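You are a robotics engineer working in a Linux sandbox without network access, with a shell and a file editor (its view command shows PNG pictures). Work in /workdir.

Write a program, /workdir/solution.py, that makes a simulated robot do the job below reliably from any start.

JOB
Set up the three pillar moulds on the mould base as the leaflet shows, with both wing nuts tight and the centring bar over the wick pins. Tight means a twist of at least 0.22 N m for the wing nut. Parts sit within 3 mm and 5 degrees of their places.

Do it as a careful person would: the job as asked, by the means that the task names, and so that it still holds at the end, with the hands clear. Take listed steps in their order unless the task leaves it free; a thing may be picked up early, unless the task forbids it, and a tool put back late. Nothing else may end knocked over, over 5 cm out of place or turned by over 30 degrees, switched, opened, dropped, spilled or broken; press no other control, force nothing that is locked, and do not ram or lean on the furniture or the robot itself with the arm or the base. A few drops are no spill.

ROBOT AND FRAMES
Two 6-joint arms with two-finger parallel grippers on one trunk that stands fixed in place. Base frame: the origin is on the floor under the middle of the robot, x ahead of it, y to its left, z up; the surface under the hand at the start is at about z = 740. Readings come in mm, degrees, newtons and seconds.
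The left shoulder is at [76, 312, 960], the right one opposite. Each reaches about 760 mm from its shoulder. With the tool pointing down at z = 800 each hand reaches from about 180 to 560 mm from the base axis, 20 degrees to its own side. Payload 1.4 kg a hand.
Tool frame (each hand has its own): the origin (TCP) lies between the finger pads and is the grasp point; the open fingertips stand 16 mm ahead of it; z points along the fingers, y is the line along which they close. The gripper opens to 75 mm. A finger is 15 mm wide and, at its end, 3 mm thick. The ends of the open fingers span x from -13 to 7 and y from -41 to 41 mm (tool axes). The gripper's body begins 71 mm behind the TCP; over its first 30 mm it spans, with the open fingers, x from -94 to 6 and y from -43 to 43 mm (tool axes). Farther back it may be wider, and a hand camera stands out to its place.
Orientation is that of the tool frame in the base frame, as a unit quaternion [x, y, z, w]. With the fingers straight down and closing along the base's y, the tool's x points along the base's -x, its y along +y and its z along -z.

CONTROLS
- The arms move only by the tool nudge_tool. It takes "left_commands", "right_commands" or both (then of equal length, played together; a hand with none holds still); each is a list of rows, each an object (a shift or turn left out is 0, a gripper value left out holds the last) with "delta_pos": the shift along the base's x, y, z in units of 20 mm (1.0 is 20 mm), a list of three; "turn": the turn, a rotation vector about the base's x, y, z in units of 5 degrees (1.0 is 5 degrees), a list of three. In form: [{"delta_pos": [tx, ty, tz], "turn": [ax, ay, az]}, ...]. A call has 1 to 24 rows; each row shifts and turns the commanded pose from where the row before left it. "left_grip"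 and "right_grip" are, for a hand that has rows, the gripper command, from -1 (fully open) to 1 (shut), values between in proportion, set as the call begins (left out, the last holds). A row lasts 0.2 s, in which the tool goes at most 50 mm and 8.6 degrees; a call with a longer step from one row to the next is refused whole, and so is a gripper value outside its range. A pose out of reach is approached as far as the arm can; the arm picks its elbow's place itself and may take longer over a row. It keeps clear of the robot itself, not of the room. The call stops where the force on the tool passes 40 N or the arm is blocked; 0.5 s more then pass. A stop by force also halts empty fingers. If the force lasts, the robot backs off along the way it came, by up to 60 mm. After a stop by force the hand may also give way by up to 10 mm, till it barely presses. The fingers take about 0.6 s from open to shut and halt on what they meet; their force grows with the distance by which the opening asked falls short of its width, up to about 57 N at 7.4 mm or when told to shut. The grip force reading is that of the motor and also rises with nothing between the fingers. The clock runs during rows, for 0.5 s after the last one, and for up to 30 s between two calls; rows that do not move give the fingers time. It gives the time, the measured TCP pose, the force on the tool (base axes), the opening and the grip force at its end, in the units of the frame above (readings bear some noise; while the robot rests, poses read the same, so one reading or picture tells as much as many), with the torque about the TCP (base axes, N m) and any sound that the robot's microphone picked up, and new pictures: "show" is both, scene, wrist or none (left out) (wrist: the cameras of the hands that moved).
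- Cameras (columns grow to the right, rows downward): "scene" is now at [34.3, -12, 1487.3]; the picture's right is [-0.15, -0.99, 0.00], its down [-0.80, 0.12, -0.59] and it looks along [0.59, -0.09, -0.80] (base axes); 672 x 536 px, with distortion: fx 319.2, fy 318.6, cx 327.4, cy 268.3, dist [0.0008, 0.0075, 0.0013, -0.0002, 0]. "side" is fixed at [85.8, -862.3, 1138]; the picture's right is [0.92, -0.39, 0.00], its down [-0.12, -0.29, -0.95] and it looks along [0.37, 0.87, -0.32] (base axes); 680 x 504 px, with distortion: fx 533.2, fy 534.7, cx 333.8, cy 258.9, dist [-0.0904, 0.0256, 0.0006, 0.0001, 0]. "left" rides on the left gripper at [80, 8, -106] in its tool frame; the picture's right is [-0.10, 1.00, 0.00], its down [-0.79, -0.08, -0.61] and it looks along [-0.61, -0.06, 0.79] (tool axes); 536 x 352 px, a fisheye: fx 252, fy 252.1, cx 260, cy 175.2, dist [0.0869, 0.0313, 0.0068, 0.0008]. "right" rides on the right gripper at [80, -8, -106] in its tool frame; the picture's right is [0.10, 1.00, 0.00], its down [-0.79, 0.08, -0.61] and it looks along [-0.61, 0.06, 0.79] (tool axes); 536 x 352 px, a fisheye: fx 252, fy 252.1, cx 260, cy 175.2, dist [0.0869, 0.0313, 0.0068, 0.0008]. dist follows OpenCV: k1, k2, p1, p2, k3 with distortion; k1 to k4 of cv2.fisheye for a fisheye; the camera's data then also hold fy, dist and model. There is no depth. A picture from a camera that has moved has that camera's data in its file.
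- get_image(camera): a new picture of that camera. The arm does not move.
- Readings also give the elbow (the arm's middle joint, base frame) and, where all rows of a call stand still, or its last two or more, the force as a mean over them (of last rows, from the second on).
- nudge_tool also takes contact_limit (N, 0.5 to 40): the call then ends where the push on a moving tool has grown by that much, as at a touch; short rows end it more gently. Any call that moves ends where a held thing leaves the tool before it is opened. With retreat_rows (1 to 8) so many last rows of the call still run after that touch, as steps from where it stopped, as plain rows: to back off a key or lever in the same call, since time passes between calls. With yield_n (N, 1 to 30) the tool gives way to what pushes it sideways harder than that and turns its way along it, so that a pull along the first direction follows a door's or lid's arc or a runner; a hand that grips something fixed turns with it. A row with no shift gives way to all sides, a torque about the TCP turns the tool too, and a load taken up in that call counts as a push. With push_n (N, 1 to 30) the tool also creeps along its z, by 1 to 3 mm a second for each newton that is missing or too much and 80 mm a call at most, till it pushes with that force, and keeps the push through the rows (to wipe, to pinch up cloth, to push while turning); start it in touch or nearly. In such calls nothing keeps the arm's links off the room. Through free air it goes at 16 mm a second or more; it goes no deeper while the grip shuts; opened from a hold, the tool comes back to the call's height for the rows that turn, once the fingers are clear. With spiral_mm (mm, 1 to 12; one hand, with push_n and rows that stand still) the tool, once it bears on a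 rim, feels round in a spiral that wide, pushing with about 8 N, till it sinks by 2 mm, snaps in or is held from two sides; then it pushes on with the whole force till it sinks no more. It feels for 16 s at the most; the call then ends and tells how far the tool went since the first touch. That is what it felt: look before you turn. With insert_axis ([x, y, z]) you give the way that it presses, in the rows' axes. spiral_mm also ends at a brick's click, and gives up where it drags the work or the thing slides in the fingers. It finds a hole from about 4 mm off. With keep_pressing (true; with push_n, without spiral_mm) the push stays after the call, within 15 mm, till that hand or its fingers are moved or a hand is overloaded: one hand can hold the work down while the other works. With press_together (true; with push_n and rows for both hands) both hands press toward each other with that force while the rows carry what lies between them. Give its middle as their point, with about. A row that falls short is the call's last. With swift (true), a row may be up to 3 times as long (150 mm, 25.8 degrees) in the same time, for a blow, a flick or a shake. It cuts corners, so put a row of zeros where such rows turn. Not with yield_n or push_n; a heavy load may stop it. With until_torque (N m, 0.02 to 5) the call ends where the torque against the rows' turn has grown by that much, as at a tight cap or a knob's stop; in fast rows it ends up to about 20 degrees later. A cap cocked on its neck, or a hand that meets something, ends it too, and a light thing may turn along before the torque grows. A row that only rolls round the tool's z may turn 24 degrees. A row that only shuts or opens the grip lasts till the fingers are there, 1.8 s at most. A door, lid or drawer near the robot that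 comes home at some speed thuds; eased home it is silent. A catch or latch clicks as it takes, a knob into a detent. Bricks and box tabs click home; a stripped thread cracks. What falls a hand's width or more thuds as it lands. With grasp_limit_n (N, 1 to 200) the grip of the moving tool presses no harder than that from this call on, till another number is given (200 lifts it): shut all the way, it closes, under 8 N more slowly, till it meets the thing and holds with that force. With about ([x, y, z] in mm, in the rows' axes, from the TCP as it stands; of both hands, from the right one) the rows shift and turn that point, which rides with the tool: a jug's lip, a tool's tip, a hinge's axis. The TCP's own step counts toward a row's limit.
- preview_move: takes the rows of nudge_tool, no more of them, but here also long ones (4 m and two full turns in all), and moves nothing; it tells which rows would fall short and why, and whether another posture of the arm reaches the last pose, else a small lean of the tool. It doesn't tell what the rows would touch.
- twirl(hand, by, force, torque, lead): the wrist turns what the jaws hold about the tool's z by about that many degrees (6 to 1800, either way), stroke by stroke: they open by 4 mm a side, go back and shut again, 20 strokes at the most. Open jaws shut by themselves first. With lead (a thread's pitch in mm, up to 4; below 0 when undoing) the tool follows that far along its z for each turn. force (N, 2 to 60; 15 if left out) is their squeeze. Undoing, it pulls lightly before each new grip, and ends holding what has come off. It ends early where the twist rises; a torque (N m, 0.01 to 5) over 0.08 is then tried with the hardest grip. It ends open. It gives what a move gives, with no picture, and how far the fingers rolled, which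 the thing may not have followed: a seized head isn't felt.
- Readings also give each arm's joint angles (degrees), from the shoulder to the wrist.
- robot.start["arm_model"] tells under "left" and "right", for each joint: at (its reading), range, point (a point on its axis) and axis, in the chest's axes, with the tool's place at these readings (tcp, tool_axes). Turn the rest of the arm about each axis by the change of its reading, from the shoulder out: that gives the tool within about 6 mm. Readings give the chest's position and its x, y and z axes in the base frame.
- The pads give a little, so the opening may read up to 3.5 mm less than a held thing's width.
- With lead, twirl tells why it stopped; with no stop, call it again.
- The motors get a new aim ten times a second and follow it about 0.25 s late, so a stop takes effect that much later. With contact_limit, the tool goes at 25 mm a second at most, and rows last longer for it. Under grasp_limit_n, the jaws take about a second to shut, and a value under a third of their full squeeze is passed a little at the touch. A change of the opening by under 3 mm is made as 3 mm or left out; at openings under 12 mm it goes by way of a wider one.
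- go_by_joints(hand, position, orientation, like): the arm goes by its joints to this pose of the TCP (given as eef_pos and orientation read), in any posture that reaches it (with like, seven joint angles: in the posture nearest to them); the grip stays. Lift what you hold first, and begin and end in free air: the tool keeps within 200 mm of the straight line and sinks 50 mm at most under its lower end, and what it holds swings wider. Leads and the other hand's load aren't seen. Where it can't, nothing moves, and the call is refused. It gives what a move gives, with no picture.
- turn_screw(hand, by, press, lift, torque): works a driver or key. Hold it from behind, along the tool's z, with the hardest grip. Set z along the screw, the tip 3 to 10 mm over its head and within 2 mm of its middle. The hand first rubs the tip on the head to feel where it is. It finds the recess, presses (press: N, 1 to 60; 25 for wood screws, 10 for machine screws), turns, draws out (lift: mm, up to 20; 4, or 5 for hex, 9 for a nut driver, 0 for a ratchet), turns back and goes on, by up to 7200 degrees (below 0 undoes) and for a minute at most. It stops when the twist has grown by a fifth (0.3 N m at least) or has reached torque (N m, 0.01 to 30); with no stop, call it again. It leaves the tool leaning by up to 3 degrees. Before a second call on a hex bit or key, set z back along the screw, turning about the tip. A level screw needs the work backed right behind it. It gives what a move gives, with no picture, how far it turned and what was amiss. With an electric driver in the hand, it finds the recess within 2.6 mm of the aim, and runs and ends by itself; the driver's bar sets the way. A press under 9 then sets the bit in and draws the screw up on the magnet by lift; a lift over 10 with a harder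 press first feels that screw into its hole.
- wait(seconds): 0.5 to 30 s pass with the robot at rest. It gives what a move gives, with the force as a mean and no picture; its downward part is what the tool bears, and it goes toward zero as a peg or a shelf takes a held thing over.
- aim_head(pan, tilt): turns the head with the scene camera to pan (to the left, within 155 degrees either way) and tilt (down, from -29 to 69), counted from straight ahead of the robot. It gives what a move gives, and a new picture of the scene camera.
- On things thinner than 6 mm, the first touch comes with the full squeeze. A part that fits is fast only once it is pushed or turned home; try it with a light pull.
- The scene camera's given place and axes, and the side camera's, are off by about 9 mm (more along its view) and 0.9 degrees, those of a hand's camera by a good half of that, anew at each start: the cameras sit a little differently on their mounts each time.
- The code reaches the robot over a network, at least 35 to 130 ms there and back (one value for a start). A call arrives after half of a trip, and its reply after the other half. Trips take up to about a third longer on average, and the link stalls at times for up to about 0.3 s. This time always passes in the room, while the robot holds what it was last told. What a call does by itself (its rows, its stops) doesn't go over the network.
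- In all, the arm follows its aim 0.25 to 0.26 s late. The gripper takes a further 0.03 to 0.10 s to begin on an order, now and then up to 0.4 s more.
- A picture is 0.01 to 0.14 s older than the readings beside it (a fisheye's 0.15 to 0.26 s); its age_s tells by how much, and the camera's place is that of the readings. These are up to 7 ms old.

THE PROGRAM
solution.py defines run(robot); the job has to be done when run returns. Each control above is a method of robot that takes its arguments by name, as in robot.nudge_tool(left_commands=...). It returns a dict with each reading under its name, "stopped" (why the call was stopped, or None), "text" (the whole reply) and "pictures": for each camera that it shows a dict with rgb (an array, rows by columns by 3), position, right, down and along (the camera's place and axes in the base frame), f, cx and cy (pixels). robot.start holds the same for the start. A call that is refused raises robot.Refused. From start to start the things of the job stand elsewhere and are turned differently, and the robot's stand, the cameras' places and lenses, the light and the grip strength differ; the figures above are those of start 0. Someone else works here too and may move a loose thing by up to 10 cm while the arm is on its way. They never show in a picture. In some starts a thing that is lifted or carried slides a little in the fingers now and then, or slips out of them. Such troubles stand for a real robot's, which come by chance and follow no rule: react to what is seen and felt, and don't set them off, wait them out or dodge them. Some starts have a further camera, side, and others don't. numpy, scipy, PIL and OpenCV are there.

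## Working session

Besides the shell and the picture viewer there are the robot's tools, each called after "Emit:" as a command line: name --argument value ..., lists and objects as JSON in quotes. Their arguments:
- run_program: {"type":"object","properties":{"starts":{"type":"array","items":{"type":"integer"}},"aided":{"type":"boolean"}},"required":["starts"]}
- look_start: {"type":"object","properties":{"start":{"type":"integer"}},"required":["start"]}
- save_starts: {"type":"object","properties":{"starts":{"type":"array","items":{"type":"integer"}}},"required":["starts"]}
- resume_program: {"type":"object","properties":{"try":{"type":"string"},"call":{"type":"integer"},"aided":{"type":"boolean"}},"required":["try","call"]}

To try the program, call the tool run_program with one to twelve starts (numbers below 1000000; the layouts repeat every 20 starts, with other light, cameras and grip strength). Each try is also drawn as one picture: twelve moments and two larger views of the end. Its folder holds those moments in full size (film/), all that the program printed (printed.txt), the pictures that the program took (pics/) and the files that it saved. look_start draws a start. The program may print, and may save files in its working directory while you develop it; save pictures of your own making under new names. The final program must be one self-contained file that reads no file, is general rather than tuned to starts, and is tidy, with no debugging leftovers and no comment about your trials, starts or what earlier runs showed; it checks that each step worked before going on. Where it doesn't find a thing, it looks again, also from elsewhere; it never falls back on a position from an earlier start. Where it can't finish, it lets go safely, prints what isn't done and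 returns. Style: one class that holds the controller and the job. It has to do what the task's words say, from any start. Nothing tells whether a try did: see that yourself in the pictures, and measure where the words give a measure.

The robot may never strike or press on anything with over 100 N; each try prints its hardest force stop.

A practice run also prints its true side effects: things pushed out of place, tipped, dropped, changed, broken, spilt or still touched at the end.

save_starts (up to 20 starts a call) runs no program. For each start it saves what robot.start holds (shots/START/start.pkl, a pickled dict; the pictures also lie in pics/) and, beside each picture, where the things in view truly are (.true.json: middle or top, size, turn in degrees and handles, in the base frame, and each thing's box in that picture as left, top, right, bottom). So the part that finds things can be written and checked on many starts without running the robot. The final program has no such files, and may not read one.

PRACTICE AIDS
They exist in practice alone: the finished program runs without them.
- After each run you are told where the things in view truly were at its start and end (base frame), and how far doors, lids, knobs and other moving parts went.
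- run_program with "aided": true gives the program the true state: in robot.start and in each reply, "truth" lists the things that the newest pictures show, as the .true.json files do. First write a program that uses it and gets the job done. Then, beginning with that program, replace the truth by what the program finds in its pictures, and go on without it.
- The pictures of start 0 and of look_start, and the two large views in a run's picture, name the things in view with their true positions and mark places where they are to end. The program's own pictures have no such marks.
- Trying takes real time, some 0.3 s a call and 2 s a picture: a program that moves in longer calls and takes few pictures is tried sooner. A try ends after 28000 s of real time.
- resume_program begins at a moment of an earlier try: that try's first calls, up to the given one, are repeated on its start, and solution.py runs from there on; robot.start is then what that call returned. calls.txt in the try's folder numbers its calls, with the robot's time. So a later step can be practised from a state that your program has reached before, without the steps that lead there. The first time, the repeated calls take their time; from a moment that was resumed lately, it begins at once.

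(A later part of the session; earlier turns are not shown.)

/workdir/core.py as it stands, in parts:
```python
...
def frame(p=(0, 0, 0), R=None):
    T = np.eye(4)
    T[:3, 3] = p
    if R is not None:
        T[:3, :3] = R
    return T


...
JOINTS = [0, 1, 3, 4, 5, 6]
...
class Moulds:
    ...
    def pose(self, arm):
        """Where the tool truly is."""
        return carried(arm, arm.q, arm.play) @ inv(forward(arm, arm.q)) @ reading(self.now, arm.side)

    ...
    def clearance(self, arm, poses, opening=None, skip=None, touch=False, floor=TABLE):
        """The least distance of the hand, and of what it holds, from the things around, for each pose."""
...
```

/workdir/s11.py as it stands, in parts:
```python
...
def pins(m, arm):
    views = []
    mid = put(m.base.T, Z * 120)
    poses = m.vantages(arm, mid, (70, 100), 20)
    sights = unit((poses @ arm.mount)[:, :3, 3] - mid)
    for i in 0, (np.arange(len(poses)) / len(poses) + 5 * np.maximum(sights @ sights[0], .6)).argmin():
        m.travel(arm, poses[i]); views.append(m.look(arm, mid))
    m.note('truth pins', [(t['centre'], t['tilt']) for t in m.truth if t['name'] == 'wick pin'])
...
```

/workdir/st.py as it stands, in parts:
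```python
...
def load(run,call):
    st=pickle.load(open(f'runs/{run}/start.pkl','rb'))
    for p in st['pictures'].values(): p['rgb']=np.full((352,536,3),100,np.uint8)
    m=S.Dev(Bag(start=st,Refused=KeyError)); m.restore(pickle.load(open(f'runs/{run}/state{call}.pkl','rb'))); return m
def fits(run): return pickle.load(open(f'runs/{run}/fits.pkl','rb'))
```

Emit:
run_program --starts '[3,7,9,16,6,17]' --aided true

```text
start 3: the program ran to its end; ended at 2804 s after 1652 calls; force stops 0; side effects: none; picture: runs/040_start3/film.png
truly, at the start (base frame, mm): mould base middle [484.0, -177.0, 798.0], turned 148.0 degrees; small seal middle [423.0, 101.0, 755.0], turned -7.0 degrees; wick pin middle [607.0, 179.0, 814.0], turned -86.0 degrees; small mould tube middle [481.0, 79.0, 789.0], turned -6.0 degrees; medium seal middle [478.0, 5.0, 755.0], turned -159.0 degrees; wick pin middle [612.0, 109.0, 814.0], turned -86.0 degrees; medium mould tube middle [553.0, 270.0, 761.0], turned -3.0 degrees; large seal middle [387.0, 195.0, 755.0], turned -50.0 degrees; wick pin middle [616.0, 40.0, 814.0], turned -86.0 degrees; large mould tube middle [571.0, 123.0, 789.0], turned 7.0 degrees; clamp plate middle [510.0, -471.0, 761.0], turned 0.0 degrees; centring bar middle [516.0, -635.0, 746.0], turned 30.0 degrees; wing nut middle [396.0, -319.0, 746.0], turned -158.0 degrees; wing nut middle [456.0, -396.0, 755.0], turned 33.0 degrees; black bag middle [240.0, 716.0, 949.0], its own corners [[108.0, 520.0, 948.0], [371.0, 520.0, 951.0], [371.0, 920.0, 948.0], [108.0, 920.0, 948.0]], 100% lying open; candle pack middle [-40.0, 610.0, 989.0], turned 1.0 degrees
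truly, at the end (base frame, mm): mould base middle [484.0, -178.0, 798.0], turned 149.0 degrees; small seal middle [535.0, -209.0, 766.0], turned -25.0 degrees; wick pin middle [433.0, -146.0, 808.0], turned -108.0 degrees; small mould tube middle [535.0, -209.0, 803.0], turned 0.0 degrees; medium seal middle [484.0, -178.0, 765.0], turned -180.0 degrees; wick pin middle [484.0, -177.0, 808.0], turned -82.0 degrees; medium mould tube middle [483.0, -177.0, 803.0], turned -136.0 degrees; large seal middle [433.0, -147.0, 765.0], turned -55.0 degrees; wick pin middle [535.0, -209.0, 808.0], turned -63.0 degrees; large mould tube middle [433.0, -147.0, 803.0], turned -39.0 degrees; clamp plate middle [483.0, -177.0, 846.0], turned 149.0 degrees; centring bar middle [484.0, -177.0, 855.0], turned 148.0 degrees; wing nut middle [394.0, -122.0, 859.0], turned 85.0 degrees; wing nut middle [574.0, -233.0, 859.0], turned 52.0 degrees; candle pack middle [-40.0, 609.0, 973.0], turned -1.0 degrees; candle pack middle [-40.0, 610.0, 989.0], turned 1.0 degrees
medium tube: things are not where they were
wing nut: something is in the way
The moulds are set up.
calls 1652 real 4461 cpu 172

start 7: the program ran to its end; ended at 2234 s after 1321 calls; force stops 0; side effects: none; picture: runs/040_start7/film.png
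truly, at the start (base frame, mm): mould base middle [376.0, -114.0, 798.0], turned -149.0 degrees; small seal middle [497.0, 216.0, 753.0], turned -98.0 degrees; wick pin middle [451.0, 224.0, 814.0], turned -90.0 degrees; small mould tube middle [279.0, -17.0, 757.0], turned -180.0 degrees; medium seal middle [498.0, 91.0, 753.0], turned -96.0 degrees; wick pin middle [451.0, 154.0, 814.0], turned -90.0 degrees; medium mould tube middle [376.0, 334.0, 761.0], turned 176.0 degrees; large seal middle [281.0, 152.0, 755.0], turned 91.0 degrees; wick pin middle [451.0, 85.0, 814.0], turned -90.0 degrees; large mould tube middle [367.0, 195.0, 789.0], turned 89.0 degrees; clamp plate middle [360.0, -421.0, 761.0], turned 0.0 degrees; centring bar middle [404.0, -539.0, 752.0], turned 94.0 degrees; wing nut middle [287.0, -341.0, 755.0], turned -5.0 degrees; wing nut middle [406.0, -290.0, 755.0], turned 45.0 degrees; black bag middle [90.0, 766.0, 949.0], its own corners [[-42.0, 570.0, 948.0], [221.0, 570.0, 951.0], [221.0, 970.0, 948.0], [-42.0, 970.0, 948.0]], 100% lying open; clamp board middle [360.0, -395.0, 749.0], turned -90.0 degrees
truly, at the end (base frame, mm): mould base middle [376.0, -114.0, 798.0], turned -149.0 degrees; small seal middle [427.0, -83.0, 766.0], turned -105.0 degrees; wick pin middle [429.0, -82.0, 808.0], turned -137.0 degrees; small mould tube middle [428.0, -83.0, 803.0], turned -43.0 degrees; medium seal middle [377.0, -114.0, 765.0], turned -137.0 degrees; wick pin middle [377.0, -113.0, 808.0], turned -98.0 degrees; medium mould tube middle [377.0, -114.0, 803.0], turned -52.0 degrees; large seal middle [325.0, -145.0, 765.0], turned 171.0 degrees; wick pin middle [326.0, -144.0, 808.0], turned -167.0 degrees; large mould tube middle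 [326.0, -144.0, 803.0], turned -10.0 degrees; clamp plate middle [377.0, -113.0, 846.0], turned -149.0 degrees; centring bar middle [378.0, -112.0, 855.0], turned -149.0 degrees; wing nut middle [467.0, -59.0, 859.0], turned 95.0 degrees; wing nut middle [286.0, -169.0, 859.0], turned 116.0 degrees; clamp board middle [360.0, -395.0, 749.0], turned -90.0 degrees; seal board middle [360.0, 155.0, 755.0], turned -90.0 degrees
The moulds are set up.
calls 1321 real 4011 cpu 132

start 9: the program ran to its end; ended at 2214 s after 1350 calls; force stops 0; side effects: none; picture: runs/040_start9/film.png
truly, at the start (base frame, mm): mould base middle [441.0, -280.0, 798.0], turned -178.0 degrees; small seal middle [323.0, 9.0, 753.0], turned 71.0 degrees; wick pin middle [552.0, 124.0, 814.0], turned -90.0 degrees; small mould tube middle [578.0, 214.0, 757.0], turned -7.0 degrees; medium seal middle [355.0, -60.0, 754.0], turned -3.0 degrees; wick pin middle [552.0, 54.0, 814.0], turned -90.0 degrees; medium mould tube middle [483.0, 161.0, 789.0], turned 13.0 degrees; large seal middle [367.0, 164.0, 755.0], turned -47.0 degrees; wick pin middle [551.0, -15.0, 814.0], turned -90.0 degrees; large mould tube middle [459.0, 57.0, 789.0], turned 24.0 degrees; clamp plate middle [460.0, -521.0, 761.0], turned 0.0 degrees; centring bar middle [420.0, -662.0, 756.0], turned 105.0 degrees; wing nut middle [319.0, -454.0, 748.0], turned -63.0 degrees; wing nut middle [367.0, -390.0, 754.0], turned 105.0 degrees; black bag middle [190.0, 665.0, 949.0], its own corners [[58.0, 470.0, 948.0], [322.0, 470.0, 951.0], [322.0, 870.0, 948.0], [58.0, 870.0, 948.0]], 100% lying open; clamp board middle [460.0, -495.0, 749.0], turned -90.0 degrees
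truly, at the end (base frame, mm): mould base middle [441.0, -280.0, 798.0], turned -179.0 degrees; small seal middle [501.0, -279.0, 766.0], turned -50.0 degrees; wick pin middle [501.0, -278.0, 808.0], turned -68.0 degrees; small mould tube middle [501.0, -278.0, 803.0], turned 7.0 degrees; medium seal middle [441.0, -280.0, 765.0], turned -64.0 degrees; wick pin middle [441.0, -280.0, 808.0], turned -36.0 degrees; medium mould tube middle [441.0, -280.0, 803.0], turned -25.0 degrees; large seal middle [381.0, -282.0, 765.0], turned -44.0 degrees; wick pin middle [381.0, -282.0, 808.0], turned -107.0 degrees; large mould tube middle [381.0, -282.0, 803.0], turned 8.0 degrees; clamp plate middle [441.0, -280.0, 846.0], turned -179.0 degrees; centring bar middle [440.0, -279.0, 855.0], turned -178.0 degrees; wing nut middle [547.0, -278.0, 859.0], turned 54.0 degrees; wing nut middle [335.0, -283.0, 859.0], turned 75.0 degrees; black bag middle [190.0, 665.0, 949.0], its own corners [[58.0, 470.0, 948.0], [322.0, 470.0, 951.0], [322.0, 870.0, 948.0], [58.0, 870.0, 948.0]], 100% lying open; clamp board middle [470.0, -495.0, 749.0], turned -90.0 degrees
wing nut: something is in the way
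The moulds are set up.
calls 1350 real 3638 cpu 139

start 16: the program ran to its end; ended at 947 s after 500 calls; force stops 0; side effects: none; picture: runs/040_start16/film.png
truly, at the start (base frame, mm): mould base middle [351.0, -32.0, 798.0], turned 103.0 degrees; small seal middle [276.0, 212.0, 754.0], turned 89.0 degrees; wick pin middle [501.0, 324.0, 814.0], turned -90.0 degrees; small mould tube middle [458.0, 410.0, 757.0], turned -177.0 degrees; medium seal middle [276.0, 147.0, 754.0], turned -78.0 degrees; wick pin middle [501.0, 254.0, 814.0], turned -90.0 degrees; medium mould tube middle [407.0, 193.0, 789.0], turned -15.0 degrees; large seal middle [305.0, 370.0, 754.0], turned 118.0 degrees; wick pin middle [501.0, 185.0, 814.0], turned -90.0 degrees; large mould tube middle [605.0, 313.0, 765.0], turned 85.0 degrees; clamp plate middle [410.0, -321.0, 761.0], turned 0.0 degrees; centring bar middle [346.0, -445.0, 746.0], turned 25.0 degrees; wing nut middle [491.0, -243.0, 755.0], turned 65.0 degrees; wing nut middle [483.0, -175.0, 750.0], turned -131.0 degrees; seal board middle [410.0, 255.0, 755.0], turned -90.0 degrees; clamp board middle [410.0, -295.0, 749.0], turned -90.0 degrees
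truly, at the end (base frame, mm): mould base middle [351.0, -32.0, 798.0], turned 103.0 degrees; small seal middle [364.0, -91.0, 765.0], turned -16.0 degrees; wick pin middle [501.0, 324.0, 814.0], turned -90.0 degrees; small mould tube middle [458.0, 410.0, 757.0], turned -177.0 degrees; medium seal middle [352.0, -32.0, 765.0], turned -6.0 degrees; wick pin middle [501.0, 254.0, 814.0], turned -90.0 degrees; medium mould tube middle [407.0, 193.0, 789.0], turned -15.0 degrees; large seal middle [338.0, 26.0, 765.0], turned 40.0 degrees; wick pin middle [500.0, 185.0, 814.0], turned -90.0 degrees; large mould tube middle [605.0, 313.0, 765.0], turned 85.0 degrees; clamp plate middle [410.0, -321.0, 761.0], turned 0.0 degrees; centring bar middle [346.0, -445.0, 746.0], turned 25.0 degrees; wing nut middle [491.0, -243.0, 755.0], turned 65.0 degrees; wing nut middle [483.0, -175.0, 750.0], turned -131.0 degrees; seal board middle [410.0, 255.0, 755.0], turned -90.0 degrees; clamp board middle [410.0, -295.0, 749.0], turned -90.0 degrees
small seal: it slipped out of the fingers
Cannot go on: the small seal is nowhere to be seen
Not done: small seal not in place, large wick pin not in place, medium wick pin not in place, small wick pin not in place, large tube not in place, medium tube not in place, small tube not in place, clamp plate not in place, wing nut not in place, wing nut not in place, centring bar not in place, wing nut not tight, wing nut not tight
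calls 500 real 1170 cpu 194

start 6: the program ran to its end; ended at 1029 s after 565 calls; force stops 0; side effects: pm pin1 is still touched; pm tube2 is still touched; picture: runs/040_start6/film.png
truly, at the start (base frame, mm): mould base middle [517.0, -85.0, 798.0], turned 100.0 degrees; small seal middle [383.0, 153.0, 752.0], turned -20.0 degrees; wick pin middle [599.0, 289.0, 814.0], turned -82.0 degrees; small mould tube middle [532.0, 152.0, 789.0], turned 14.0 degrees; medium seal middle [456.0, 126.0, 755.0], turned -82.0 degrees; wick pin middle [609.0, 220.0, 814.0], turned -82.0 degrees; medium mould tube middle [514.0, 302.0, 789.0], turned 91.0 degrees; large seal middle [388.0, 251.0, 755.0], turned -114.0 degrees; wick pin middle [617.0, 151.0, 814.0], turned -82.0 degrees; large mould tube middle [560.0, 218.0, 789.0], turned -63.0 degrees; clamp plate middle [494.0, -367.0, 761.0], turned 1.0 degrees; centring bar middle [480.0, -490.0, 751.0], turned 34.0 degrees; wing nut middle [377.0, -303.0, 755.0], turned -64.0 degrees; wing nut middle [367.0, -249.0, 754.0], turned -165.0 degrees; black bag middle [240.0, 815.0, 949.0], its own corners [[108.0, 620.0, 948.0], [372.0, 620.0, 951.0], [372.0, 1020.0, 948.0], [108.0, 1020.0, 948.0]], 100% lying open; candle pack middle [-40.0, 710.0, 989.0], turned 1.0 degrees
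truly, at the end (base frame, mm): mould base middle [517.0, -85.0, 798.0], turned 100.0 degrees; small seal middle [527.0, -143.0, 766.0], turned -159.0 degrees; wick pin middle [506.0, -26.0, 808.0], turned -147.0 degrees; small mould tube middle [523.0, 154.0, 789.0], turned 17.0 degrees; medium seal middle [518.0, -84.0, 765.0], turned -156.0 degrees; wick pin middle [166.0, 298.0, 977.0], turned -49.0 degrees; medium mould tube middle [497.0, 303.0, 789.0], turned 94.0 degrees; large seal middle [507.0, -26.0, 766.0], turned -77.0 degrees; wick pin middle [610.0, 155.0, 814.0], turned -82.0 degrees; large mould tube middle [157.0, 266.0, 955.0], turned 6.0 degrees; clamp plate middle [489.0, -391.0, 761.0], turned -10.0 degrees; centring bar middle [480.0, -490.0, 751.0], turned 34.0 degrees; wing nut middle [377.0, -303.0, 755.0], turned -64.0 degrees; wing nut middle [367.0, -249.0, 754.0], turned -165.0 degrees; seal board middle [506.0, 209.0, 755.0], turned -79.0 degrees
medium wick pin: it slipped out of the fingers
medium wick pin: the fingers did not close on it
medium wick pin: things are not where they were
medium wick pin: no grasp is in reach
medium wick pin: no grasp is in reach
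medium wick pin: no grasp is in reach
medium wick pin: no grasp is in reach
medium wick pin: no grasp is in reach
medium wick pin: no grasp is in reach
medium wick pin: no grasp is in reach
medium wick pin: no grasp is in reach
medium wick pin: no grasp is in reach
medium wick pin: no grasp is in reach
medium wick pin: no grasp is in reach
medium wick pin: no grasp is in reach
medium wick pin: no grasp is in reach
Cannot go on: the medium wick pin could not be set up
Not done: medium wick pin not in place, small wick pin not in place, large tube not in place, medium tube not in place, small tube not in place, clamp plate not in place, wing nut not in place, wing nut not in place, centring bar not in place, wing nut not tight, wing nut not tight
calls 565 real 1523 cpu 181

start 17: the program ran to its end; ended at 2163 s after 1333 calls; force stops 0; side effects: pm nut0 is still touched; picture: runs/040_start17/film.png
truly, at the start (base frame, mm): mould base middle [481.0, -36.0, 798.0], turned 20.0 degrees; small seal middle [387.0, 225.0, 755.0], turned -68.0 degrees; wick pin middle [551.0, 316.0, 814.0], turned -88.0 degrees; small mould tube middle [503.0, 196.0, 789.0], turned -27.0 degrees; medium seal middle [605.0, 178.0, 753.0], turned 86.0 degrees; wick pin middle [553.0, 247.0, 814.0], turned -88.0 degrees; medium mould tube middle [465.0, 272.0, 789.0], turned -100.0 degrees; large seal middle [387.0, 314.0, 755.0], turned -88.0 degrees; wick pin middle [555.0, 177.0, 814.0], turned -88.0 degrees; large mould tube middle [351.0, 84.0, 765.0], turned -9.0 degrees; clamp plate middle [460.0, -321.0, 761.0], turned 0.0 degrees; centring bar middle [415.0, -473.0, 746.0], turned -131.0 degrees; wing nut middle [407.0, -190.0, 755.0], turned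 -51.0 degrees; wing nut middle [353.0, -214.0, 755.0], turned 85.0 degrees; clamp board middle [460.0, -295.0, 749.0], turned -90.0 degrees; black bag middle [190.0, 865.0, 949.0], its own corners [[58.0, 670.0, 948.0], [322.0, 670.0, 951.0], [322.0, 1070.0, 948.0], [58.0, 1070.0, 948.0]], 100% lying open
truly, at the end (base frame, mm): mould base middle [481.0, -36.0, 798.0], turned 20.0 degrees; small seal middle [425.0, -56.0, 766.0], turned 14.0 degrees; wick pin middle [537.0, -15.0, 808.0], turned -107.0 degrees; small mould tube middle [425.0, -56.0, 803.0], turned -33.0 degrees; medium seal middle [480.0, -36.0, 765.0], turned 0.0 degrees; wick pin middle [480.0, -36.0, 808.0], turned -112.0 degrees; medium mould tube middle [480.0, -36.0, 803.0], turned 2.0 degrees; large seal middle [538.0, -15.0, 765.0], turned -144.0 degrees; wick pin middle [423.0, -55.0, 808.0], turned -109.0 degrees; large mould tube middle [537.0, -15.0, 803.0], turned -99.0 degrees; clamp plate middle [480.0, -36.0, 846.0], turned 21.0 degrees; centring bar middle [415.0, -473.0, 746.0], turned -131.0 degrees; wing nut middle [580.0, 1.0, 866.0], turned 87.0 degrees; wing nut middle [381.0, -73.0, 859.0], turned 116.0 degrees; mould leaflet middle [798.0, -86.0, 873.0], turned -90.0 degrees; seal board middle [462.0, 244.0, 755.0], turned -88.0 degrees
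medium tube: it does not sit in its place
wing nut: it does not go into its place
wing nut: it slipped out of the fingers
  ~~~^^^^^^^^^^^^^^^^^^^^^^^^^^^^^^^^^^^^^^^^^^^^^^^^^^^^^^^^^^^
  File "solution.py", line 1630, in <lambda>
    arm = self.make_way(max(self.arms, key=lambda a: self.sweeps(a, nut, nut.T).max()))
                                                     ~~~~~~~~~~~^^^^^^^^^^^^^^^
  File "solution.py", line 1365, in sweeps
    way = screwed(T[:3, 3], np.arange(0, 360, 10))[:, None] @ T @ np.array([g.T for g in nut.grasps])
                  ~^^^^^^^
TypeError: 'NoneType' object is not subscriptable

calls 1333 real 3412 cpu 130
```

```bash
cd /workdir && grep -n '>>\|==' runs/040_start16/log.txt | tail -40 | cut -c1-220; cat fv.py | head -30
```

```text
691:>>   found clamp plate ([411.0, -321.0, 761.0], 0, 0) ([410.0, -321.0, 761.0], 0.0, 0)
692:>>   found wing nut ([492.0, -243.0, 753.0], 63, 122) ([491.0, -243.0, 755.0], 65.0, 116)
693:>>   found wing nut ([483.0, -174.0, 748.0], -123, 121) ([483.0, -175.0, 750.0], -131.0, 119)
694:>>   found centring bar ([347.0, -446.0, 745.0], 24, 2) ([346.0, -445.0, 746.0], 25.0, 0)
695:>> SURVEY True ['small seal']
879:>>   found small seal None ([364.0, -91.0, 765.0], -16.0, 0)
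880:>>   found large wick pin ([502.0, 326.0, 814.0], 0, 0) ([501.0, 324.0, 814.0], -90.0, 1)
881:>>   found medium wick pin ([502.0, 257.0, 814.0], 0, 0) ([501.0, 254.0, 814.0], -90.0, 1)
882:>>   found small wick pin ([502.0, 187.0, 814.0], 0, 0) ([500.0, 185.0, 814.0], -90.0, 1)
883:>>   found large tube ([606.0, 315.0, 763.0], 84, 90) ([605.0, 313.0, 765.0], 85.0, 90)
884:>>   found medium tube ([407.0, 194.0, 788.0], -2, 1) ([407.0, 193.0, 789.0], -15.0, 0)
885:>>   found small tube ([458.0, 412.0, 756.0], 2, 90) ([458.0, 410.0, 757.0], -177.0, 90)
886:>>   found clamp plate ([410.0, -321.0, 760.0], 0, 0) ([410.0, -321.0, 761.0], 0.0, 0)
887:>>   found wing nut ([493.0, -243.0, 751.0], 65, 121) ([491.0, -243.0, 755.0], 65.0, 116)
888:>>   found wing nut ([484.0, -175.0, 747.0], -137, 105) ([483.0, -175.0, 750.0], -131.0, 119)
889:>>   found centring bar ([347.0, -446.0, 744.0], 24, 3) ([346.0, -445.0, 746.0], 25.0, 0)
890:>> SURVEY True ['small seal']
1073:>>   found small seal None ([364.0, -91.0, 765.0], -16.0, 0)
1074:>>   found large wick pin ([502.0, 326.0, 814.0], 0, 0) ([501.0, 324.0, 814.0], -90.0, 1)
1075:>>   found medium wick pin ([502.0, 257.0, 814.0], 0, 0) ([501.0, 254.0, 814.0], -90.0, 1)
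1076:>>   found small wick pin ([502.0, 187.0, 814.0], 0, 0) ([500.0, 185.0, 814.0], -90.0, 1)
1077:>>   found large tube ([605.0, 315.0, 764.0], 84, 90) ([605.0, 313.0, 765.0], 85.0, 90)
1078:>>   found medium tube ([407.0, 195.0, 788.0], 1, 1) ([407.0, 193.0, 789.0], -15.0, 0)
1079:>>   found small tube None ([458.0, 410.0, 757.0], -177.0, 90)
1080:>>   found clamp plate ([410.0, -321.0, 760.0], 0, 1) ([410.0, -321.0, 761.0], 0.0, 0)
1081:>>   found wing nut ([492.0, -243.0, 752.0], -114, 120) ([491.0, -243.0, 755.0], 65.0, 116)
1082:>>   found wing nut ([484.0, -175.0, 747.0], -130, 121) ([483.0, -175.0, 750.0], -131.0, 119)
1083:>>   found centring bar ([346.0, -447.0, 744.0], 24, 2) ([346.0, -445.0, 746.0], 25.0, 0)
1084:>> SURVEY True ['small seal', 'small tube']
1266:>>   found small seal None ([364.0, -91.0, 765.0], -16.0, 0)
1267:>>   found large wick pin ([502.0, 326.0, 814.0], 0, 0) ([501.0, 324.0, 814.0], -90.0, 1)
1268:>>   found medium wick pin ([502.0, 257.0, 814.0], 0, 0) ([501.0, 254.0, 814.0], -90.0, 1)
1269:>>   found small wick pin ([502.0, 187.0, 814.0], 0, 0) ([500.0, 185.0, 814.0], -90.0, 1)
1270:>>   found large tube ([606.0, 314.0, 763.0], 84, 90) ([605.0, 313.0, 765.0], 85.0, 90)
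1271:>>   found medium tube ([407.0, 194.0, 789.0], 0, 1) ([407.0, 193.0, 789.0], -15.0, 0)
1272:>>   found small tube ([458.0, 411.0, 758.0], 1, 90) ([458.0, 410.0, 757.0], -177.0, 90)
1273:>>   found clamp plate ([410.0, -321.0, 760.0], 0, 1) ([410.0, -321.0, 761.0], 0.0, 0)
1274:>>   found wing nut ([491.0, -243.0, 753.0], 64, 122) ([491.0, -243.0, 755.0], 65.0, 116)
1275:>>   found wing nut ([483.0, -175.0, 748.0], 47, 128) ([483.0, -175.0, 750.0], -131.0, 119)
1276:>>   found centring bar ([347.0, -447.0, 744.0], 24, 2) ([346.0, -445.0, 746.0], 25.0, 0)
# fv.py run cols size fitindex... [w=whole picture] : overlays of logged fits (green = fitted, yellow = prior)
import sys,glob,re,os; sys.path.insert(0,'src'); from dev import *
import importlib.util
def load_run(run, src=None):
    spec=importlib.util.spec_from_file_location('S',src or f'runs/{run}/solution.py'); S=importlib.util.module_from_spec(spec); spec.loader.exec_module(S)
    F=pickle.load(open(f'runs/{run}/fits.pkl','rb')); st=pickle.load(open(f'runs/{run}/start.pkl','rb'))
    calls=[int(l.split()[0]) for l in open(f'runs/{run}/calls.txt') if l.strip().endswith('get_image') or 'get_image' in l]
    fs=sorted((f for f in glob.glob(f'runs/{run}/pics/*.png') if not os.path.basename(f).startswith('000') and 'scene' not in f and 'side' not in f),key=lambda f:int(os.path.basename(f).split('_')[0]))
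    files=dict(zip(calls[::-1],fs[::-1]))
    if os.path.exists(f'runs/{run}/picnums.pkl'): files=dict(zip(pickle.load(open(f'runs/{run}/picnums.pkl','rb'))[::-1],fs[::-1]))
    for p in st['pictures'].values(): p['rgb']=np.full((352,536,3),100,np.uint8)
    m=S.Moulds(Bag(start=st)); S.Dev.me=m
    def view(n,side,T):
        v=S.make_view({**st['pictures'][side],'rgb':cv2.imread(files[n])[...,::-1].copy()}); v.T=T; return v
    return S,m,F,view
if __name__=='__main__':
    S,m,F,view=load_run(sys.argv[1]); shape=lambda n:S.PIN_TIP if n=='tip' else next(t.shape for t in m.things if t.name==n); ims=[]
    for a in sys.argv[4:]:
        f=F[int(a.rstrip('wpn'))]
        for j,(n,side,T) in enumerate(f['views']):
            v=view(n,side,T); v.free=np.unpackbits(f['free'][j]).reshape(v.free.shape) if 'free' in f else v.free; ot=[(shape(k),at) for k,at in f['others'] if k!='?']
            it=[(shape(f['name']),f['T'],ot)]+([(shape(f['name']),f['T0'],ot)] if 'p' in a else [])
            if 'n' in a:
                uv=outline(v,*it[0]).uv; ims.append(draw(v,[],crop=[*((uv.min(0)+uv.max(0))/2),max(np.ptp(uv,axis=0))/2+12],size=int(sys.argv[3]),text=a))
            else: ims.append(draw(v,it,crop=None if 'w' in a else True,size=int(sys.argv[3]),s=int(sys.argv[3])/536,text=f"{a} {f['score']:.2f}"))
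    grid(ims,int(sys.argv[2]))
```

```bash
cd /workdir && n=$(grep -n 'SETBACK' runs/040_start16/log.txt | head -1 | cut -d: -f1); sed -n "$((n-22)),$((n+1))p" runs/040_start16/log.txt | cut -c1-250; echo; echo ---- 6; n=$(grep -n 'SETBACK' runs/040_start6/log.txt | head -1 | cut -d: -f1); sed -n "$((n-22)),$((n+1))p" runs/040_start6/log.txt | cut -c1-250;  tail -n +$n runs/040_start6/log.txt | grep '>>' | grep -v 'found' | head -24 | cut -c1-250
```

```text
305 528.6 nudge l n3  [358.5 -71.1 791.6] F[-0.6  0.7  1.9] o2.3 
306 529.9 nudge l n3  [359.9 -69.7 791.8] F[-1.1  1.6  0.8] o2.3 
>> hover [-0.3 -0.3  4.9  0.1  0.1 -0.1] [-1.1, 1.6, 0.8]
307 531.3 nudge l n4  [359.7 -69.1 790.3] F[-0.2 -1.7  2.3] o2.3 
308 532.7 nudge l n4  [359.6 -69.2 790. ] F[-0.1 -1.1  4.2] o2.3 
309 534.2 nudge l n4  [359.7 -69.  789.7] F[-3.3  2.6  3.8] o2.3 
>> lower [-0.3  0.4  2.8  0.1 -0.1  0. ] [-3.3, 2.6, 3.8]
310 537.4 nudge l n13  [358.2 -69.3 789.1] F[-0.1 -0.7  3.9] o2.3 
311 540.7 nudge l n13  [358.  -69.3 788.8] F[-0.6  1.   5. ] o2.3 
312 541.9 nudge l n3  [358.8 -69.7 790.1] F[-0.3 -0.6  1.2] o2.3 
>> press [ 0.1  0.8  3.3  0.  -0.3  0.1] [-0.3, -0.6, 1.2]
313 543.0 wait r n0 {'seconds': 0.5} [ 116.9 -395.6  990.6] F[-0.1  0.   0. ] o75.0 
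   fit#664 base pic[314] score 0.70 seen 2070 d [ 1.1  0.8  1.  -0.1  0.   0.3]
   fit#665 base pic[314] score 0.70 seen 2070 d [ 1.1  0.8  1.  -0.1  0.   0.3]
>> PUSH False [-1.1 -0.   3.1  0.  -0.2 -0.1] [-0.1, 0.0, 1.1]
>>   is ([364.0, -90.0, 768.0], -16.0, 6)
315 544.5 nudge l n3  [360.  -69.6 790.8] F[ 1.8 -1.1  0.9] o2.3 
316 545.8 nudge l n3  [360.3 -69.8 791.3] F[-0.6  1.6  1.1] o2.3 
317 546.7 nudge l n3  [359.7 -72.4 793.5] F[-0.8  1.1 -0.3] o0.0 stopped in row 3 (left hand): the held thing left the tool; the commanded pose is now the measured one | stopped in row 3 (left hand): the held thing left the tool; the commanded pose i
318 547.9 wait r n0 {'seconds': 0.5} [ 116.9 -395.6  990.6] F[-0.7  0.6  0.9] o75.0 
319 549.0 wait r n0 {'seconds': 0.5} [ 116.9 -395.6  990.6] F[ 0.3 -1.3 -0.2] o75.0 
>> SEAT small seal False None ([364.0, -90.0, 768.0], -16.0, 6)
>> SETBACK small seal it slipped out of the fingers call 319
>> SURVEY False ['small seal']

---- 6
   fit#700 wing nut pic[331, 336] score 0.68 seen 39 d [-1.9  0.5 -0.2  0.4 -1.6  3.4]
   fit#701 wing nut pic[331, 336] score 0.49 seen 34 d [-2.2 -0.1  0.8  1.7  1.4  0.7]
   fit#702 centring bar pic[331, 336] score 0.00 seen 0 d [0. 0. 0. 0. 0. 0.]
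>> INSPECT medium wick pin ([602.0, 220.0, 814.0], 11, 2) ([609.0, 220.0, 814.0], -82.0, 1)
>> PLAN medium wick pin left cost 11.0 final True grasp 9 [601.8 222.5 751. ] [511.7 -84.2 745.7] tilts 35 36 0
337 554.3 nudge l n1 {'left_grip': 0.4666666666666667, 'grasp_limit_n': 200} [591.6 202.4 921.3] F[-5.6  0.4 -2. ] o19.9 
338 559.4 nudge l n22  [581.3 231.9 867.9] F[ 0.2 -0.7  1. ] o19.9 
339 560.4 wait r n0 {'seconds': 0.5} [ 117.9 -394.8  992.9] F[ 0.5 -0.1 -0.3] o15.0 
   fit#703 seal board pic[340] score 0.64 seen 445 d [-0.6 -0.5  0.7  0.2 -0.2  0.2]
   fit#704 seal board pic[340] score 0.65 seen 445 d [-0.6 -0.6  0.8  0.3 -0.2  0.2]
   fit#705 medium wick pin pic[340] score 0.69 seen 275 d [ 5.  -1.7  0.  -0.5  0.5  0.4]
   fit#706 medium wick pin pic[340] score 0.39 seen 283 d [-3.3  0.5 -0.7 -0.4  0.1  0.1]
341 562.3 nudge l n6  [601.9 225.3 851.2] F[-2.4  0.1  0.9] o19.9 
342 563.9 nudge l n5  [605.5 215.9 832.4] F[-4.2  0.8 -0.1] o19.9 
343 565.1 nudge l n3  [605.8 215.4 828.9] F[-3.5  0.2  2.5] o19.9 
344 566.2 nudge l n3  [607.6 215.7 830. ] F[-1.3  0.2  2.4] o19.9 
345 567.4 nudge l n3  [608.8 216.1 830.4] F[ 0.8 -0.7  2.7] o19.9 
346 573.0 nudge l n1 {'left_grip': 1.0, 'grasp_limit_n': 200} [610.9 215.8 834.4] F[ 2.  -0.7  3.4] o5.6 
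347 575.1 nudge l n8  [599.7 217.7 837.1] F[ 0.6  0.4 -0.1] o3.1 
348 577.5 nudge l n8  [ 587.9  223.3 1036.8] F[-6.4  0.7 -4.8] o2.4 
349 578.5 wait r n0 {'seconds': 0.5} [ 117.9 -394.8  992.9] F[ 0.8 -0.4  1. ] o15.0 
>> SEAT medium wick pin False None ([506.0, -26.0, 808.0], -147.0, 1)
>> SETBACK medium wick pin it slipped out of the fingers call 349
>> SURVEY False ['medium wick pin']
>> SETBACK medium wick pin it slipped out of the fingers call 349
>> SURVEY False ['medium wick pin']
>> MOVED seal board [-11.2   0.    0.    0.    0.    3.2] [([506.0, 209.0, 755.0], -79.0)]
>> INSPECT medium wick pin ([476.0, -338.0, 757.0], 95, 86) ([506.0, -26.0, 808.0], -147.0, 1)
>> PLAN medium wick pin right cost 72.8 final False grasp rough4/14 [ 413.3 -344.2  752. ] [ 423.4 -190.8  742. ] tilts 34 5 86
>> SETBACK medium wick pin the fingers did not close on it call 399
>> INSPECT medium wick pin ([488.0, -366.0, 760.0], 80, 90) ([506.0, -26.0, 808.0], -147.0, 1)
>> SETBACK medium wick pin things are not where they were call 405
>> SURVEY False ['large tube', 'clamp plate']
>> SURVEY True ['medium wick pin', 'large tube']
>> INSPECT medium wick pin ([462.0, -493.0, 742.0], 124, 90) ([506.0, -26.0, 808.0], -147.0, 1)
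>> SETBACK medium wick pin no grasp is in reach call 491
>> INSPECT medium wick pin ([462.0, -493.0, 742.0], 124, 90) ([506.0, -26.0, 808.0], -147.0, 1)
>> SETBACK medium wick pin no grasp is in reach call 497
>> INSPECT medium wick pin ([462.0, -493.0, 742.0], 124, 90) ([506.0, -26.0, 808.0], -147.0, 1)
>> SETBACK medium wick pin no grasp is in reach call 503
>> INSPECT medium wick pin ([462.0, -493.0, 742.0], 124, 90) ([506.0, -26.0, 808.0], -147.0, 1)
>> SETBACK medium wick pin no grasp is in reach call 509
>> INSPECT medium wick pin ([462.0, -493.0, 743.0], 124, 90) ([506.0, -26.0, 808.0], -147.0, 1)
>> SETBACK medium wick pin no grasp is in reach call 515
>> INSPECT medium wick pin ([462.0, -493.0, 742.0], 124, 90) ([506.0, -26.0, 808.0], -147.0, 1)
>> SETBACK medium wick pin no grasp is in reach call 521
>> INSPECT medium wick pin ([462.0, -492.0, 743.0], 124, 90) ([506.0, -26.0, 808.0], -147.0, 1)
>> SETBACK medium wick pin no grasp is in reach call 527
```

View /workdir/runs/040_start6/film.png

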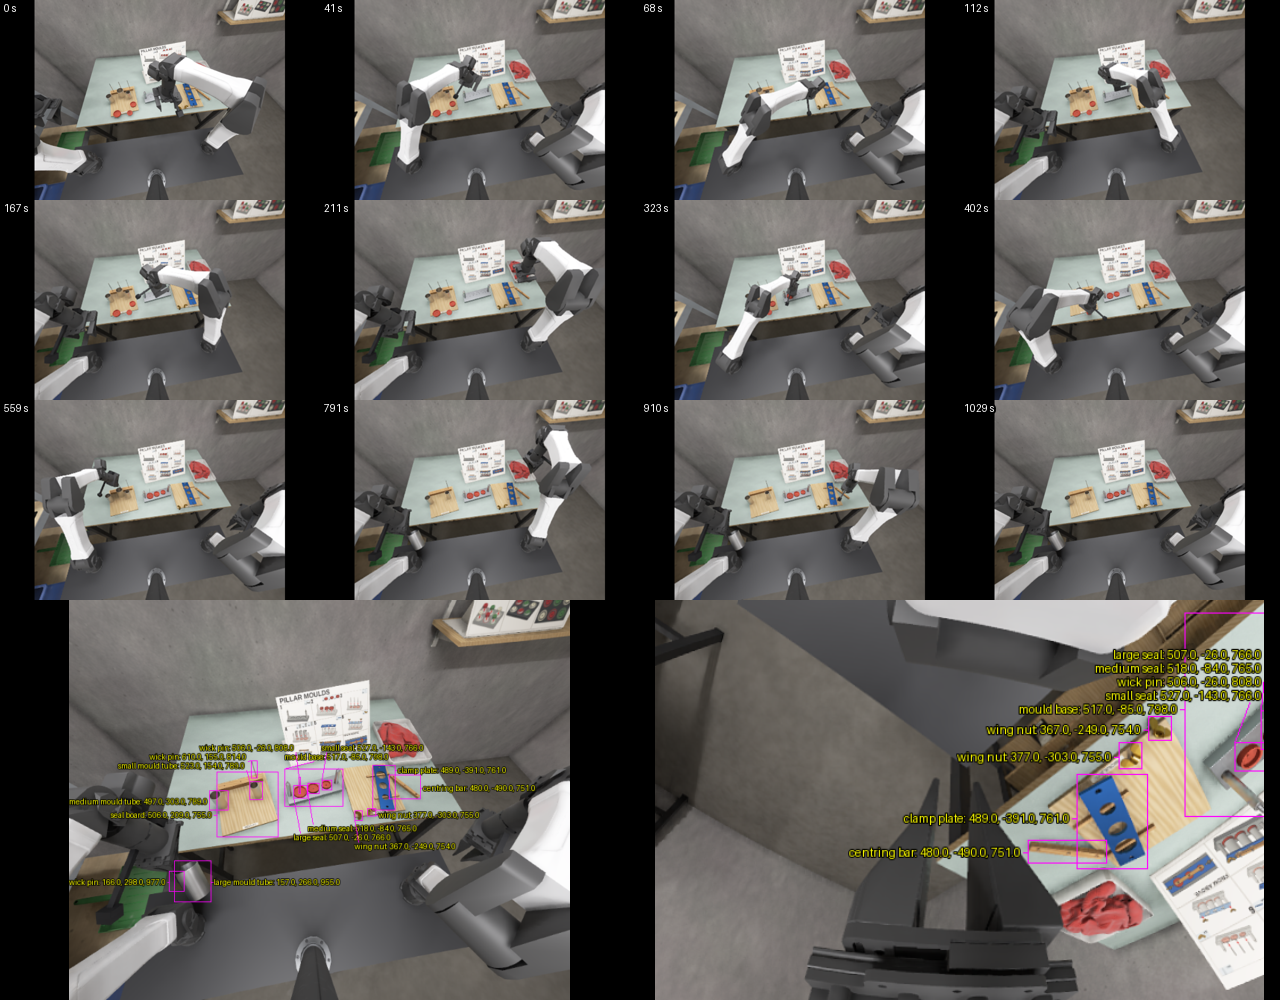

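```bash
cd /workdir && cat st.py; grep '>>\|==' runs/040_start6/log.txt | grep -v 'hover\|lower\|press\|HOLD' | head -50 | cut -c1-200; grep -n 'def hand_balls' -A22 src/kin.py; grep -n 'def distance' -A14 src/*.py
```

```text
# st.load(run, call) -> Dev with the state of that MARK, built on the present sources
import subprocess,sys,pickle,numpy as np,shutil,os
from types import SimpleNamespace as Bag
def body(f):
    t=open(f).read(); return (t.split('#--\n',1)[1] if '#--\n' in t else t).strip('\n')
open('devsol.py','w').write('\n\n\n'.join(body('src/'+f+'.py') for f in ('vis','kin','shapes','seek','ctl'))+'\n\n'+body('src/find.py')+'\n\n'+body('src/job.py')+'\nSTATES={}\n'+body('devtail.py'))
import devsol as S
from devsol import *
def load(run,call):
    st=pickle.load(open(f'runs/{run}/start.pkl','rb'))
    for p in st['pictures'].values(): p['rgb']=np.full((352,536,3),100,np.uint8)
    m=S.Dev(Bag(start=st,Refused=KeyError)); m.restore(pickle.load(open(f'runs/{run}/state{call}.pkl','rb'))); return m
def fits(run): return pickle.load(open(f'runs/{run}/fits.pkl','rb'))
== MARK calibrated call 101 t 179.9
>> SURVEY False ['large seal', 'medium seal', 'small seal', 'large tube', 'medium tube', 'small tube', 'clamp plate', 'wing nut', 'wing nut', 'centring bar']
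>>   found large seal ([380.0, 253.0, 754.0], 0, 8) ([388.0, 251.0, 755.0], -114.0, 0)
>>   found medium seal ([450.0, 128.0, 753.0], 0, 14) ([456.0, 126.0, 755.0], -82.0, 0)
>>   found small seal ([376.0, 155.0, 749.0], 0, 11) ([383.0, 153.0, 752.0], -20.0, 18)
>>   found large wick pin ([591.0, 292.0, 814.0], 7, 0) ([599.0, 289.0, 814.0], -82.0, 1)
>>   found medium wick pin ([601.0, 224.0, 814.0], 7, 0) ([609.0, 220.0, 814.0], -82.0, 1)
>>   found small wick pin ([610.0, 155.0, 814.0], 7, 0) ([617.0, 151.0, 814.0], -82.0, 1)
>>   found large tube ([553.0, 221.0, 789.0], -1, 1) ([560.0, 218.0, 789.0], -63.0, 0)
>>   found medium tube ([507.0, 305.0, 789.0], 0, 1) ([514.0, 302.0, 789.0], 91.0, 0)
>>   found small tube ([526.0, 154.0, 788.0], -1, 1) ([532.0, 152.0, 789.0], 14.0, 0)
>>   found clamp plate ([490.0, -368.0, 760.0], 0, 0) ([494.0, -367.0, 761.0], 1.0, 0)
>>   found wing nut ([363.0, -250.0, 752.0], 15, 140) ([367.0, -249.0, 754.0], -165.0, 137)
>>   found wing nut ([372.0, -304.0, 753.0], 117, 120) ([377.0, -303.0, 755.0], -64.0, 116)
>>   found centring bar ([477.0, -492.0, 749.0], 33, 4) ([480.0, -490.0, 751.0], 34.0, 6)
>> INSPECT large seal ([381.0, 253.0, 755.0], 0, 1) ([388.0, 251.0, 755.0], -114.0, 0)
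>> PLAN large seal left cost 3.1 final True grasp 4 [380.4 252.8 748.7] [501.2 -25.2 759.2] tilts 23 24 0
>> PUSH True [-1.5  0.3 -1.   0.   0.2  0. ] [-0.7, -0.2, 0.0]
>>   is ([507.0, -26.0, 766.0], -77.0, 1)
>> SEAT large seal True ([501.0, -25.0, 766.0], -19, 0) ([507.0, -26.0, 766.0], -77.0, 1)
== MARK large seal call 184 t 330.6
>> INSPECT medium seal ([450.0, 128.0, 756.0], 1, 0) ([456.0, 126.0, 755.0], -82.0, 0)
>> PLAN medium seal left cost 3.8 final True grasp 5 [450.3 128.1 749. ] [511.7 -84.2 759.2] tilts 36 36 0
>> PUSH True [-0.6  0.1 -1.1 -0.1  0.2 -0.1] [-0.6, 0.8, -0.5]
>>   is ([517.0, -84.0, 766.0], -156.0, 0)
>> SEAT medium seal True ([512.0, -84.0, 766.0], -49, 0) ([518.0, -84.0, 765.0], -156.0, 0)
== MARK medium seal call 230 t 393.9
>> INSPECT small seal ([376.0, 155.0, 753.0], -1, 13) ([383.0, 153.0, 752.0], -20.0, 18)
>> PLAN small seal right cost 4.4 final True grasp 10 [377.3 154.9 746.6] [ 522.2 -143.3  759.2] tilts 6 12 0
>> PUSH True [-0.4  0.6 -0.9 -0.3  0.1 -0.2] [0.3, -0.5, -0.3]
>>   is ([527.0, -143.0, 766.0], -158.0, 3)
>> SEAT small seal True ([522.0, -143.0, 766.0], 25, 0) ([527.0, -143.0, 766.0], -159.0, 2)
== MARK small seal call 278 t 466.0
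>> INSPECT large wick pin ([593.0, 292.0, 814.0], 13, 1) ([599.0, 289.0, 814.0], -82.0, 1)
>> PLAN large wick pin left cost 8.3 final True grasp 6 [593.3 293.5 751.1] [501.2 -25.2 745.7] tilts 26 26 0
>> PUSH True [ 0.2 -1.5 -3.4 -0.3 -0.1 -0. ] [1.4, -1.1, 1.1]
>>   is ([507.0, -25.0, 808.0], -147.0, 1)
>> SEAT large wick pin True ([501.0, -25.0, 809.0], -79, 0) ([506.0, -26.0, 808.0], -147.0, 1)
== MARK large wick pin call 328 t 537.5
>> INSPECT medium wick pin ([602.0, 220.0, 814.0], 11, 2) ([609.0, 220.0, 814.0], -82.0, 1)
>> PLAN medium wick pin left cost 11.0 final True grasp 9 [601.8 222.5 751. ] [511.7 -84.2 745.7] tilts 35 36 0
>> SEAT medium wick pin False None ([506.0, -26.0, 808.0], -147.0, 1)
>> SETBACK medium wick pin it slipped out of the fingers call 349
>> SURVEY False ['medium wick pin']
>> MOVED seal board [-11.2   0.    0.    0.    0.    3.2] [([506.0, 209.0, 755.0], -79.0)]
>>   found medium wick pin ([478.0, -344.0, 751.0], 91, 90) ([506.0, -26.0, 808.0], -147.0, 1)
>>   found small wick pin ([602.0, 160.0, 814.0], 11, 0) ([610.0, 155.0, 814.0], -82.0, 3)
>>   found large tube None ([162.0, 268.0, 961.0], 2.0, 52)
>>   found medium tube ([491.0, 304.0, 789.0], 3, 1) ([497.0, 303.0, 789.0], 94.0, 0)
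>>   found small tube ([518.0, 155.0, 788.0], 2, 1) ([523.0, 154.0, 789.0], 17.0, 0)
127:def hand_balls(opening):
128-    """Balls (x, y, z, radius) in the tool frame that fill the hand, the more amply the farther from its tips."""
129-    balls = []
130-    for z in (14.5, 11, 7, 2, -4, -11, -19, -28, -38, -48):
131-        r = np.interp(z, [-48, -36, -11, 16], [12.5, 9, 3.8, 1.4])
132-        back = np.interp(z, [-45, -38, -24, 0, 16], [-97, -70, -42, -21, -7.6])
133-        for x in np.linspace(back + r, 6.5 - r, int((6.5 - back) / max(1.8 * r, 4)) + 1):
134-            balls += [(x, side * (opening / 2 + r), z, r) for side in (-1, 1)]
135-    balls += [(x, y, -60, 15) for x in (-82, -58, -33, -8) for y in (-32, -11, 11, 32)]
136-    balls += [(x, y, -84, 15) for x in (-82, -45, -8) for y in (-30, 0, 30)]
137-    balls += [(-44, 0, z, 32) for z in (-110, -140, -170)] + [(85, 0, -117, 26), (50, 0, -120, 14), (15, 0, -120, 16)]
138-    balls = np.array(balls, float)
139-    balls[:, 3] += .03 * (14.5 - balls[:, 2])
140-    return balls
141-
142-
143-def distance(thing, P):
144-    """Signed distance of points from a thing's blocks (middle, half sizes, whether round about z)."""
145-    Q = (P - thing.T[:3, 3]) @ (thing.T[:3, :3] @ thing.slope)
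146-    least = np.full(Q.shape[:-1], 1e3)
147-    for block in thing.blocks:
148-        d = abs(Q - block[:3])
149-        if block[6]:
src/kin.py:143:def distance(thing, P):
src/kin.py-144-    """Signed distance of points from a thing's blocks (middle, half sizes, whether round about z)."""
src/kin.py-145-    Q = (P - thing.T[:3, 3]) @ (thing.T[:3, :3] @ thing.slope)
src/kin.py-146-    least = np.full(Q.shape[:-1], 1e3)
src/kin.py-147-    for block in thing.blocks:
src/kin.py-148-        d = abs(Q - block[:3])
src/kin.py-149-        if block[6]:
src/kin.py-150-            d[..., 0], d[..., 1] = np.hypot(d[..., 0], d[..., 1]), -1e3
src/kin.py-151-        d -= block[3:6]
src/kin.py-152-        least = np.minimum(least, np.linalg.norm(np.maximum(d, 0), axis=-1) + np.minimum(d.max(-1), 0))
src/kin.py-153-    return least
```

```bash
cd /workdir && cat > t1.py <<'E'
from st import *
m=load('040_start6',328); pin=m.pins[1]; F=fits('040_start6')
pin.T=frame([601.8,222.5,751.],pin.T[:3,:3])
C={c[0]:c for c in pickle.load(open('runs/040_start6/calls.pkl','rb'))}
arm=m.left
for n in (338,341,342,343,345,346):
    m.now=C[n][3]; arm.q=np.array(m.now['left_joint angles'])[JOINTS]; T=m.pose(arm)
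    print(n,T[:3,3],T[:3,2]*100,T[:3,1]*100,[m.clearance(arm,T[None],o,pin)[0].round(1) for o in (20,12,4)])
print(F[705]['T0'][:3,3],F[705]['T'][:3,3],F[705]['T'][:3,2]*100, m.tubes[0].T[:3,3])
E
python t1.py; python fv.py 040_start6 2 700 705w 705p >/dev/null
```

```text
338 [574.6 233.7 863.4] [ 50.7 -29.  -81.1] [56.  82.7  5.4] [np.float64(20.9), np.float64(21.1), np.float64(21.4)]
341 [595.4 227.3 846.7] [ 50.7 -29.4 -81. ] [54.9 83.5  4. ] [np.float64(14.2), np.float64(15.9), np.float64(17.8)]
342 [599.1 218.3 828.1] [ 48.8 -29.2 -82.3] [55.3 83.3  3.2] [np.float64(7.5), np.float64(8.5), np.float64(9.9)]
343 [599.4 217.8 824.7] [ 47.2 -29.6 -83. ] [54.7 83.7  1.3] [np.float64(5.8), np.float64(6.9), np.float64(8.4)]
345 [602.4 218.5 826. ] [ 48.6 -29.7 -82.2] [55.2 83.3  2.5] [np.float64(8.5), np.float64(9.8), np.float64(11.4)]
346 [604.5 218.1 830. ] [ 49.2 -30.2 -81.6] [56.  82.8  3.1] [np.float64(12.3), np.float64(13.6), np.float64(15.2)]
[601.8 222.5 751. ] [606.8 220.8 751. ] [ 1.3 -3.3 99.9] [552.5 220.4 749. ]
```

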